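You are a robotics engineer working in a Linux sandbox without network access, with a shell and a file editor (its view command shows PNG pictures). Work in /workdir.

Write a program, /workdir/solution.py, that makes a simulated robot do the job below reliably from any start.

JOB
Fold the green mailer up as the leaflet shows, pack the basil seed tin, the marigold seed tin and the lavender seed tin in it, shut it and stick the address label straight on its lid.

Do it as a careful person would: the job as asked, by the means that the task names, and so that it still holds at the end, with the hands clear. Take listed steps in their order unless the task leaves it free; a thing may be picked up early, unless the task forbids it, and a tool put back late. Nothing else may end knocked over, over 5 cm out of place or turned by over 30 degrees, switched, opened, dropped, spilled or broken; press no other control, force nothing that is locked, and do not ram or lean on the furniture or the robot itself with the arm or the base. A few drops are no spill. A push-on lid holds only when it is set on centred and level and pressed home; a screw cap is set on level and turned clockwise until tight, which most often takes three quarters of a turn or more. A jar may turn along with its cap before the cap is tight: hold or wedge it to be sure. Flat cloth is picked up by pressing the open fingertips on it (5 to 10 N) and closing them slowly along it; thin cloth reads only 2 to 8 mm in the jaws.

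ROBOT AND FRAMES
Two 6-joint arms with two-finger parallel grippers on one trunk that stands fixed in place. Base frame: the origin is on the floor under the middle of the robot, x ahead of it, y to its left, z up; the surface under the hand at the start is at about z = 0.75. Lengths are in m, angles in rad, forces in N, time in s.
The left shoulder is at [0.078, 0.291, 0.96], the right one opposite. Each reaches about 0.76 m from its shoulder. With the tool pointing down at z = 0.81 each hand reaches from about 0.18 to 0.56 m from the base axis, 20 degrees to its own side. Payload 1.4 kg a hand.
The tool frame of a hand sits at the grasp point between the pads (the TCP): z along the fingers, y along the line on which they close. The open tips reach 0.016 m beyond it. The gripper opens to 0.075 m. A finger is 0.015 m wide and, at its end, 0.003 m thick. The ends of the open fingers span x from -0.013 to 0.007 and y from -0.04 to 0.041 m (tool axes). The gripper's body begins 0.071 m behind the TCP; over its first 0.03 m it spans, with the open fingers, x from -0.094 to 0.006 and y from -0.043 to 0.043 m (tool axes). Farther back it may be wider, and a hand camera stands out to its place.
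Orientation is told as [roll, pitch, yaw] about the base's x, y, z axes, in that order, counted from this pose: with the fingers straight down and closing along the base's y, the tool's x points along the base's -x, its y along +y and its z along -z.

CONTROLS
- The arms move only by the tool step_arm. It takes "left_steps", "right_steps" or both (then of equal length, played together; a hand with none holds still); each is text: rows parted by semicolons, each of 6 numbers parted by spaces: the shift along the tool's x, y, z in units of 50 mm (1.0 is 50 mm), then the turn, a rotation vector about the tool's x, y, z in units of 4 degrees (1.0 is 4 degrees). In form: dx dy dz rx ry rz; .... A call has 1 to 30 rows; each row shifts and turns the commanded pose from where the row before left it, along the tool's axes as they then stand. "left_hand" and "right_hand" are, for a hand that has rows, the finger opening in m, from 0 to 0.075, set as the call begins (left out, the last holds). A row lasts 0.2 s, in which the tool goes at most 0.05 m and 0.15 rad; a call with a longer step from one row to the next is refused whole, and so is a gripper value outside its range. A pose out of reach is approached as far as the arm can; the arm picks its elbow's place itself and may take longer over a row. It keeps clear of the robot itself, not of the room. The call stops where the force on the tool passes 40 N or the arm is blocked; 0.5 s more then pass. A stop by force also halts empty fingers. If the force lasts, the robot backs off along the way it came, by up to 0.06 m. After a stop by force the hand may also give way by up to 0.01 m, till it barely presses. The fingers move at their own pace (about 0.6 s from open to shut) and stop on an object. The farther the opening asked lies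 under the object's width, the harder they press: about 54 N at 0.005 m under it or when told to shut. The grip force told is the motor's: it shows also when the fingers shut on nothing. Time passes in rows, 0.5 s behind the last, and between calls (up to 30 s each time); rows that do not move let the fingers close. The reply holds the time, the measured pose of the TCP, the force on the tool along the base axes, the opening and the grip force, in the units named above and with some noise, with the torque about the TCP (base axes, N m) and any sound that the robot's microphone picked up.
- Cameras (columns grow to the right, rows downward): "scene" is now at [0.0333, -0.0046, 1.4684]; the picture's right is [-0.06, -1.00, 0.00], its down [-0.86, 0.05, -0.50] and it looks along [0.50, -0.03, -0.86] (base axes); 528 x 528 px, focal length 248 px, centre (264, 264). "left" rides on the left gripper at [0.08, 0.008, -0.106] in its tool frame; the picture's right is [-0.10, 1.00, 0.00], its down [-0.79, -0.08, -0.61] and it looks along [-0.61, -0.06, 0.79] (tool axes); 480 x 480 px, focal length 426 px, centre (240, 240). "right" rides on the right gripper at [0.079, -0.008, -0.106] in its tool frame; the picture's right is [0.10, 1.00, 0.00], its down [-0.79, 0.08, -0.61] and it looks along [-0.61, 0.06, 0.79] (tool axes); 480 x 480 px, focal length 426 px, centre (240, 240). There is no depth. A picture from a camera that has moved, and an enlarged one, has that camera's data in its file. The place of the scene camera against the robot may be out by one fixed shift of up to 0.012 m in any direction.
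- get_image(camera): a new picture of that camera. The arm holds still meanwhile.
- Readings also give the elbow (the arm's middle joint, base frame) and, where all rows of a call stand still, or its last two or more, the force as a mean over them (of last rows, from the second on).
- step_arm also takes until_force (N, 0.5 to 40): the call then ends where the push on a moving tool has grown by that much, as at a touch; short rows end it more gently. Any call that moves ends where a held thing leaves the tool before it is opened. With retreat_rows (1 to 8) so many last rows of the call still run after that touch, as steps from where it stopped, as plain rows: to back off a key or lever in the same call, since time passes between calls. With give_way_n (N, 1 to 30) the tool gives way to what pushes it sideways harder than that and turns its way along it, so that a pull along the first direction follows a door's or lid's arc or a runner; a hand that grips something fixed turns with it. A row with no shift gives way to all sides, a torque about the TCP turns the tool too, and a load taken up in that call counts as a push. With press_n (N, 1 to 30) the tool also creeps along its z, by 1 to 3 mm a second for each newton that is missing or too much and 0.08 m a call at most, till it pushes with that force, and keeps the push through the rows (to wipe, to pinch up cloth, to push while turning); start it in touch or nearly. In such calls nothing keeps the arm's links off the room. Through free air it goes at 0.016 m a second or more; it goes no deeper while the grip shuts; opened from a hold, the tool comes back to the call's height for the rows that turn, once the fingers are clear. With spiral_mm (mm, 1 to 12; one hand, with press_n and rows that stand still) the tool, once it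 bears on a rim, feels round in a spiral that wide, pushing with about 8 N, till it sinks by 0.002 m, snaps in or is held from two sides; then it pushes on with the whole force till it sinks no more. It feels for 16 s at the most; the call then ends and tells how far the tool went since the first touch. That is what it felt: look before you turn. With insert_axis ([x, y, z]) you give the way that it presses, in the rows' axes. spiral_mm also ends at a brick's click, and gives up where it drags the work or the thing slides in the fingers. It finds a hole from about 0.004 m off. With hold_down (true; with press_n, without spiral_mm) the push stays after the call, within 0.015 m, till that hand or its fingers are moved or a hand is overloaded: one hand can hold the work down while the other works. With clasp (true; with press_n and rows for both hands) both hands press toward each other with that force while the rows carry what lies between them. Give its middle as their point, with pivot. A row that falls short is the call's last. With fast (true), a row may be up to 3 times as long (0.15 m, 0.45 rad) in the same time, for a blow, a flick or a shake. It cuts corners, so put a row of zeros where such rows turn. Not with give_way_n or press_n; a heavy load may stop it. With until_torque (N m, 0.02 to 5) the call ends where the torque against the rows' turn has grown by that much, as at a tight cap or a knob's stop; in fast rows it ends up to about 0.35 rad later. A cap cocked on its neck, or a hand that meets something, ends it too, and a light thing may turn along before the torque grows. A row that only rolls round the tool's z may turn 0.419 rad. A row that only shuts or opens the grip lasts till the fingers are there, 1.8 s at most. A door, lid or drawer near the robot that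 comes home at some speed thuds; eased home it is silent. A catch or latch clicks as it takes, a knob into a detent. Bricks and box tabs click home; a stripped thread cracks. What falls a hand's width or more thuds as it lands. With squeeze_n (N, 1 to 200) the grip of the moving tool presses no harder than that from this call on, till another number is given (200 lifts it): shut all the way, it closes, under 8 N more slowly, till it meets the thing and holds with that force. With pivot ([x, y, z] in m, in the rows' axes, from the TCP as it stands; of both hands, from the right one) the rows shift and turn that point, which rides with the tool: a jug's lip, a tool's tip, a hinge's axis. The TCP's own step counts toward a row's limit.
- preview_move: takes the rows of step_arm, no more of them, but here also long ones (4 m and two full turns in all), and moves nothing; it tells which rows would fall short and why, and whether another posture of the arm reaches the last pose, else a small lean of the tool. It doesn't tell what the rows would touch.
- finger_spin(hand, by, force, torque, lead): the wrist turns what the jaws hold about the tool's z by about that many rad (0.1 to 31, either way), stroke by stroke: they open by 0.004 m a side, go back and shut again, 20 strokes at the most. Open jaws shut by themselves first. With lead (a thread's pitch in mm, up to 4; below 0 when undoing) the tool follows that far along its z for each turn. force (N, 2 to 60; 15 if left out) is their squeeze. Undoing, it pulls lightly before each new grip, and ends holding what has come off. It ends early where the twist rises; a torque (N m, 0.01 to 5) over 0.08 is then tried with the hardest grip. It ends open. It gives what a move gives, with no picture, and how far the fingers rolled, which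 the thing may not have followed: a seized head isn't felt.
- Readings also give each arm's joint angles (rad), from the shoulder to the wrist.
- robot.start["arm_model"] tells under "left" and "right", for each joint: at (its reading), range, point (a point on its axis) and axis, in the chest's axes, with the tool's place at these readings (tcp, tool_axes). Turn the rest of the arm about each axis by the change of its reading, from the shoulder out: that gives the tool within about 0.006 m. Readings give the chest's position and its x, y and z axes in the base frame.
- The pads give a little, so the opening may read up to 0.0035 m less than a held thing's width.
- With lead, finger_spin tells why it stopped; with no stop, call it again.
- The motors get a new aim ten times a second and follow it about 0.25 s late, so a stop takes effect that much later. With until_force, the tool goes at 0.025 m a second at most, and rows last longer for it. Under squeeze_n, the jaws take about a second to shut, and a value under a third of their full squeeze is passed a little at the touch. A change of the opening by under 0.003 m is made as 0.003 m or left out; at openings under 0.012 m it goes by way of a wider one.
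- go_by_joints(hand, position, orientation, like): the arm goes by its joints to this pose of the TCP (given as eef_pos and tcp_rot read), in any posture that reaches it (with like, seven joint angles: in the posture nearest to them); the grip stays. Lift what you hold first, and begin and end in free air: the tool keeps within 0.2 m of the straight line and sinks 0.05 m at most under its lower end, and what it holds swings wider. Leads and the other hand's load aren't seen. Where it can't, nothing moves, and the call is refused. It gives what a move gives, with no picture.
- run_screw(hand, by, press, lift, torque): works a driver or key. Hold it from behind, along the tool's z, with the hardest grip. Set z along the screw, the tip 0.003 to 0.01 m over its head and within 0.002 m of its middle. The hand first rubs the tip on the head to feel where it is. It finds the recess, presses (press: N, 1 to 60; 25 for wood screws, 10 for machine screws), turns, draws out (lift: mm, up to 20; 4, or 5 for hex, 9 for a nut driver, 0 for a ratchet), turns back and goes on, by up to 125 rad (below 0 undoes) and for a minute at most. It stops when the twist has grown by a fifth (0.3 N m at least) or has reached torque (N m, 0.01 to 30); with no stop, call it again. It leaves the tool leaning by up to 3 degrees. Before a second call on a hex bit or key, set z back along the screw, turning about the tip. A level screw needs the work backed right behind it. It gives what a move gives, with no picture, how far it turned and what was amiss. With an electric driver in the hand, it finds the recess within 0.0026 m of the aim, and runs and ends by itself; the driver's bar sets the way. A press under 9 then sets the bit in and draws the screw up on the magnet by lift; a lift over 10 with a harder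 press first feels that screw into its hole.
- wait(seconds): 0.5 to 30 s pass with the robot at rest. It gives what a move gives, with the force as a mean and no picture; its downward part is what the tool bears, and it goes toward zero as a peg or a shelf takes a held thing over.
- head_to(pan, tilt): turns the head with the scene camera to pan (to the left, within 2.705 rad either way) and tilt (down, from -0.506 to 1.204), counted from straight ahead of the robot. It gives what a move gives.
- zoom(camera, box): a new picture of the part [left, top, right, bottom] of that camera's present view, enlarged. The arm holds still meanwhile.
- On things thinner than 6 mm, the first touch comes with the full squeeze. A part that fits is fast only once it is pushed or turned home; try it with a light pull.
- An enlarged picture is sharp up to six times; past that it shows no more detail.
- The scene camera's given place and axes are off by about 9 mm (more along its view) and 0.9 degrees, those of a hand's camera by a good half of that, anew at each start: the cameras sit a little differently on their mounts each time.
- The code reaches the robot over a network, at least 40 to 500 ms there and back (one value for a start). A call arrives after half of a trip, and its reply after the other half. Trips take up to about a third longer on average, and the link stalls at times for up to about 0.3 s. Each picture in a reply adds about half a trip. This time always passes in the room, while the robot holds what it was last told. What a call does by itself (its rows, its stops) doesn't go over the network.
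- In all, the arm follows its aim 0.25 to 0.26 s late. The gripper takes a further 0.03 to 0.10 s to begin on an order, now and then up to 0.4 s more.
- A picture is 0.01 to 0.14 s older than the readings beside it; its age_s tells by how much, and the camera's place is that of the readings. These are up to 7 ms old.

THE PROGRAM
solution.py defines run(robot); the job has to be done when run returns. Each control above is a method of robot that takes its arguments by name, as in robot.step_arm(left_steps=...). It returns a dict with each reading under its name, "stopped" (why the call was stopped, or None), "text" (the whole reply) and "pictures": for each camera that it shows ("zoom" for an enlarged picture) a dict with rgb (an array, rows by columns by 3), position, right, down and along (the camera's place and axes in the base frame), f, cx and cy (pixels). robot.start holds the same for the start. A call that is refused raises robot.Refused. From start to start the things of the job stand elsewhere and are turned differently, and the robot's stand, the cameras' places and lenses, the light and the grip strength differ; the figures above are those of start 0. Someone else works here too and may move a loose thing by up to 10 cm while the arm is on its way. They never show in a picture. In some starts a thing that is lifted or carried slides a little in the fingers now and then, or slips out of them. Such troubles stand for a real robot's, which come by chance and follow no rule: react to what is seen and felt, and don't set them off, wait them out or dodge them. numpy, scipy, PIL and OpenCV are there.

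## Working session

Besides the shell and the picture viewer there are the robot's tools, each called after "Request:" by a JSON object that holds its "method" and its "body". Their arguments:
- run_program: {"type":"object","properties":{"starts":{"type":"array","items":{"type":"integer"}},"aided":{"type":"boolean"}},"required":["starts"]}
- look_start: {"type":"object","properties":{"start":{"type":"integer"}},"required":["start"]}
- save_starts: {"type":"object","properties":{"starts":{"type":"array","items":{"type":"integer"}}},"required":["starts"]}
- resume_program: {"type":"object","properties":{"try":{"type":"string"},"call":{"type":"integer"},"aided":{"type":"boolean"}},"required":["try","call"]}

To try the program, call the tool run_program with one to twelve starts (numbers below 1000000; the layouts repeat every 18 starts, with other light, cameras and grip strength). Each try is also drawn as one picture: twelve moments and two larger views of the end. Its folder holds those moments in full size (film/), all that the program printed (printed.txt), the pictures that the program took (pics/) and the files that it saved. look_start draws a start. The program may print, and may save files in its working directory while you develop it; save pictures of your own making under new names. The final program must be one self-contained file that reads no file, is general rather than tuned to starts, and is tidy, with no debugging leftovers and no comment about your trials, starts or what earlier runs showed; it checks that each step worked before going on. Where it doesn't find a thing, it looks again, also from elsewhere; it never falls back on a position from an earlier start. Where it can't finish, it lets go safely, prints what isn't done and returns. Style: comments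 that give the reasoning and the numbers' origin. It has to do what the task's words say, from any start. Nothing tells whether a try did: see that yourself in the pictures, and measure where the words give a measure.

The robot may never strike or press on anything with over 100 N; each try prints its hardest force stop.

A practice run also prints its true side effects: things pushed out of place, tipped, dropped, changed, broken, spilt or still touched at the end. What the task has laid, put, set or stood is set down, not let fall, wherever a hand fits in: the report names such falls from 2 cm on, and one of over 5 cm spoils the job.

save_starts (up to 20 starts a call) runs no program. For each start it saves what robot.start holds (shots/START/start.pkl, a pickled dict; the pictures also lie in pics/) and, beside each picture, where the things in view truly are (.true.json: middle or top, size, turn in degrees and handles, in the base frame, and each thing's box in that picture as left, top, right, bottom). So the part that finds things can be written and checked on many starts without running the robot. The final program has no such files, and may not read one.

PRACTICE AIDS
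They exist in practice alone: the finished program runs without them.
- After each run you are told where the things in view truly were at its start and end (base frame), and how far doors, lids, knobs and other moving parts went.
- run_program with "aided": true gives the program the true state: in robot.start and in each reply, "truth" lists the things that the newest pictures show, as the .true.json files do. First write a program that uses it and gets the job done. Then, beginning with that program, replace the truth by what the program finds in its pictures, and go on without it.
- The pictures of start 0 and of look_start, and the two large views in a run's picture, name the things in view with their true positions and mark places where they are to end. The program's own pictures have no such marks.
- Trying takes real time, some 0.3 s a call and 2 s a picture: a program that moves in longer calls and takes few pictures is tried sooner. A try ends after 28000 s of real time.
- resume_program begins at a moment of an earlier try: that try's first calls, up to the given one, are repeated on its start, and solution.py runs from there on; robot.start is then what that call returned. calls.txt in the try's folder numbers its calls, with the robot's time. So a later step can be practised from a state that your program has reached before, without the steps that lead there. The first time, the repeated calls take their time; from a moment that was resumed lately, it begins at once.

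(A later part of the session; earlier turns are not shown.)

View /workdir/view/a.png

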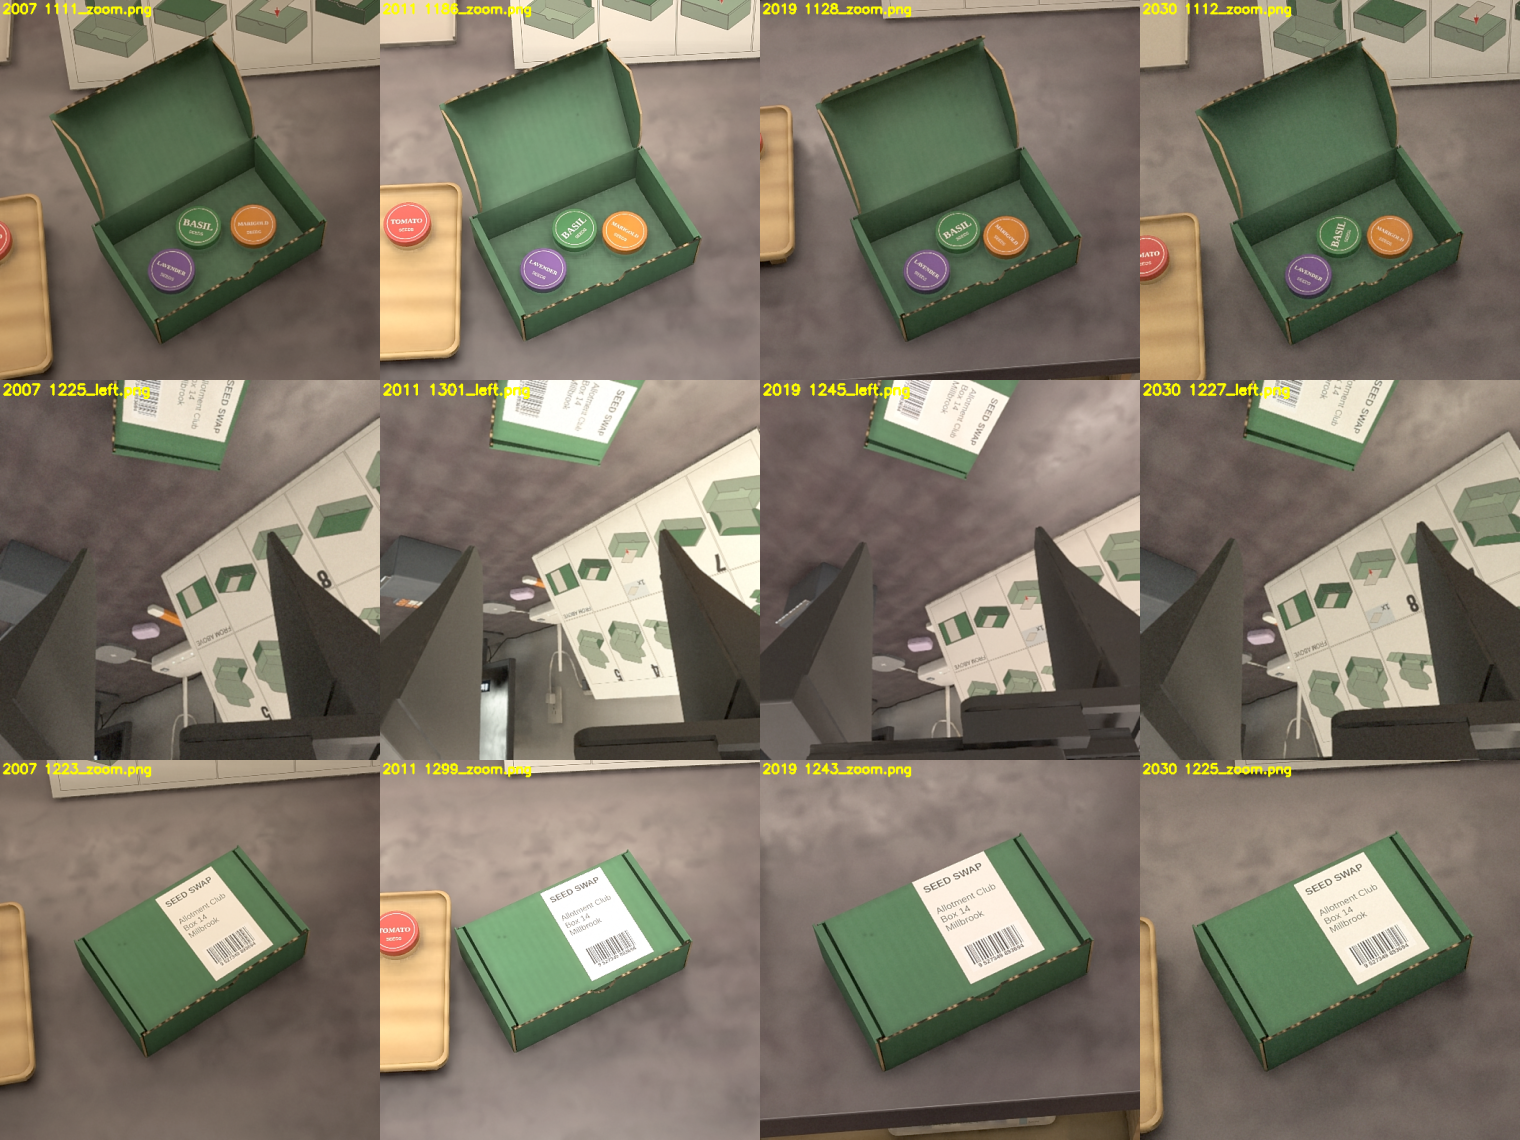

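```bash
cd /workdir && ls -ld --time-style=full-iso runs/11[12]_* && for d in runs/112_*; do echo $d; ls -l --time-style=full-iso $d | head -12; echo "printed:"; cat $d/printed.txt; done
```

```text
drwxr-xr-x 4 agent agent 4096 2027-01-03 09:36:14.399774909 +0000 runs/111_start2012
drwxr-xr-x 4 agent agent 4096 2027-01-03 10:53:46.875565971 +0000 runs/112_start2007
drwxr-xr-x 4 agent agent 4096 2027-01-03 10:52:21.051569826 +0000 runs/112_start2011
drwxr-xr-x 4 agent agent 4096 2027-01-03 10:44:35.423590737 +0000 runs/112_start2019
drwxr-xr-x 4 agent agent 4096 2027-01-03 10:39:21.767604822 +0000 runs/112_start2030
runs/112_start2007
total 1248
-rw-r--r-- 1 agent agent   24457 1970-01-01 00:00:00.000000000 +0000 calls.txt
drwxr-xr-x 2 agent agent    4096 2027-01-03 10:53:46.719565978 +0000 film
-rw-r--r-- 1 agent agent 1100744 1970-01-01 00:00:00.000000000 +0000 film.png
drwxr-xr-x 2 agent agent   12288 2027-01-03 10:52:43.418101250 +0000 pics
-rw-r--r-- 1 agent agent       0 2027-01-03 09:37:43.469683312 +0000 printed.txt
-rw-r--r-- 1 agent agent  131667 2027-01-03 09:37:43.160594002 +0000 solution.py
printed:
runs/112_start2011
total 1276
-rw-r--r-- 1 agent agent   26124 1970-01-01 00:00:00.000000000 +0000 calls.txt
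drwxr-xr-x 2 agent agent    4096 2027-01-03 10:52:20.871569834 +0000 film
-rw-r--r-- 1 agent agent 1122443 1970-01-01 00:00:00.000000000 +0000 film.png
drwxr-xr-x 2 agent agent   12288 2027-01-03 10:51:15.632393964 +0000 pics
-rw-r--r-- 1 agent agent       0 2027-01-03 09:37:43.696866617 +0000 printed.txt
-rw-r--r-- 1 agent agent  131667 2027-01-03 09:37:43.382882368 +0000 solution.py
printed:
runs/112_start2019
total 1228
-rw-r--r-- 1 agent agent   24827 1970-01-01 00:00:00.000000000 +0000 calls.txt
drwxr-xr-x 2 agent agent    4096 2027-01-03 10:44:35.291590742 +0000 film
-rw-r--r-- 1 agent agent 1073247 1970-01-01 00:00:00.000000000 +0000 film.png
drwxr-xr-x 2 agent agent   12288 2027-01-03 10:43:35.367925815 +0000 pics
-rw-r--r-- 1 agent agent       0 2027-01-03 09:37:42.919361598 +0000 printed.txt
-rw-r--r-- 1 agent agent  131667 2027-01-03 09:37:42.604956026 +0000 solution.py
printed:
runs/112_start2030
total 1200
-rw-r--r-- 1 agent agent   24465 1970-01-01 00:00:00.000000000 +0000 calls.txt
drwxr-xr-x 2 agent agent    4096 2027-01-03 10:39:21.643604828 +0000 film
-rw-r--r-- 1 agent agent 1050732 1970-01-01 00:00:00.000000000 +0000 film.png
drwxr-xr-x 2 agent agent   12288 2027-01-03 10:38:33.640130546 +0000 pics
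-rw-r--r-- 1 agent agent       0 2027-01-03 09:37:41.043076920 +0000 printed.txt
-rw-r--r-- 1 agent agent  131667 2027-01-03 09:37:40.715860360 +0000 solution.py
printed:
```

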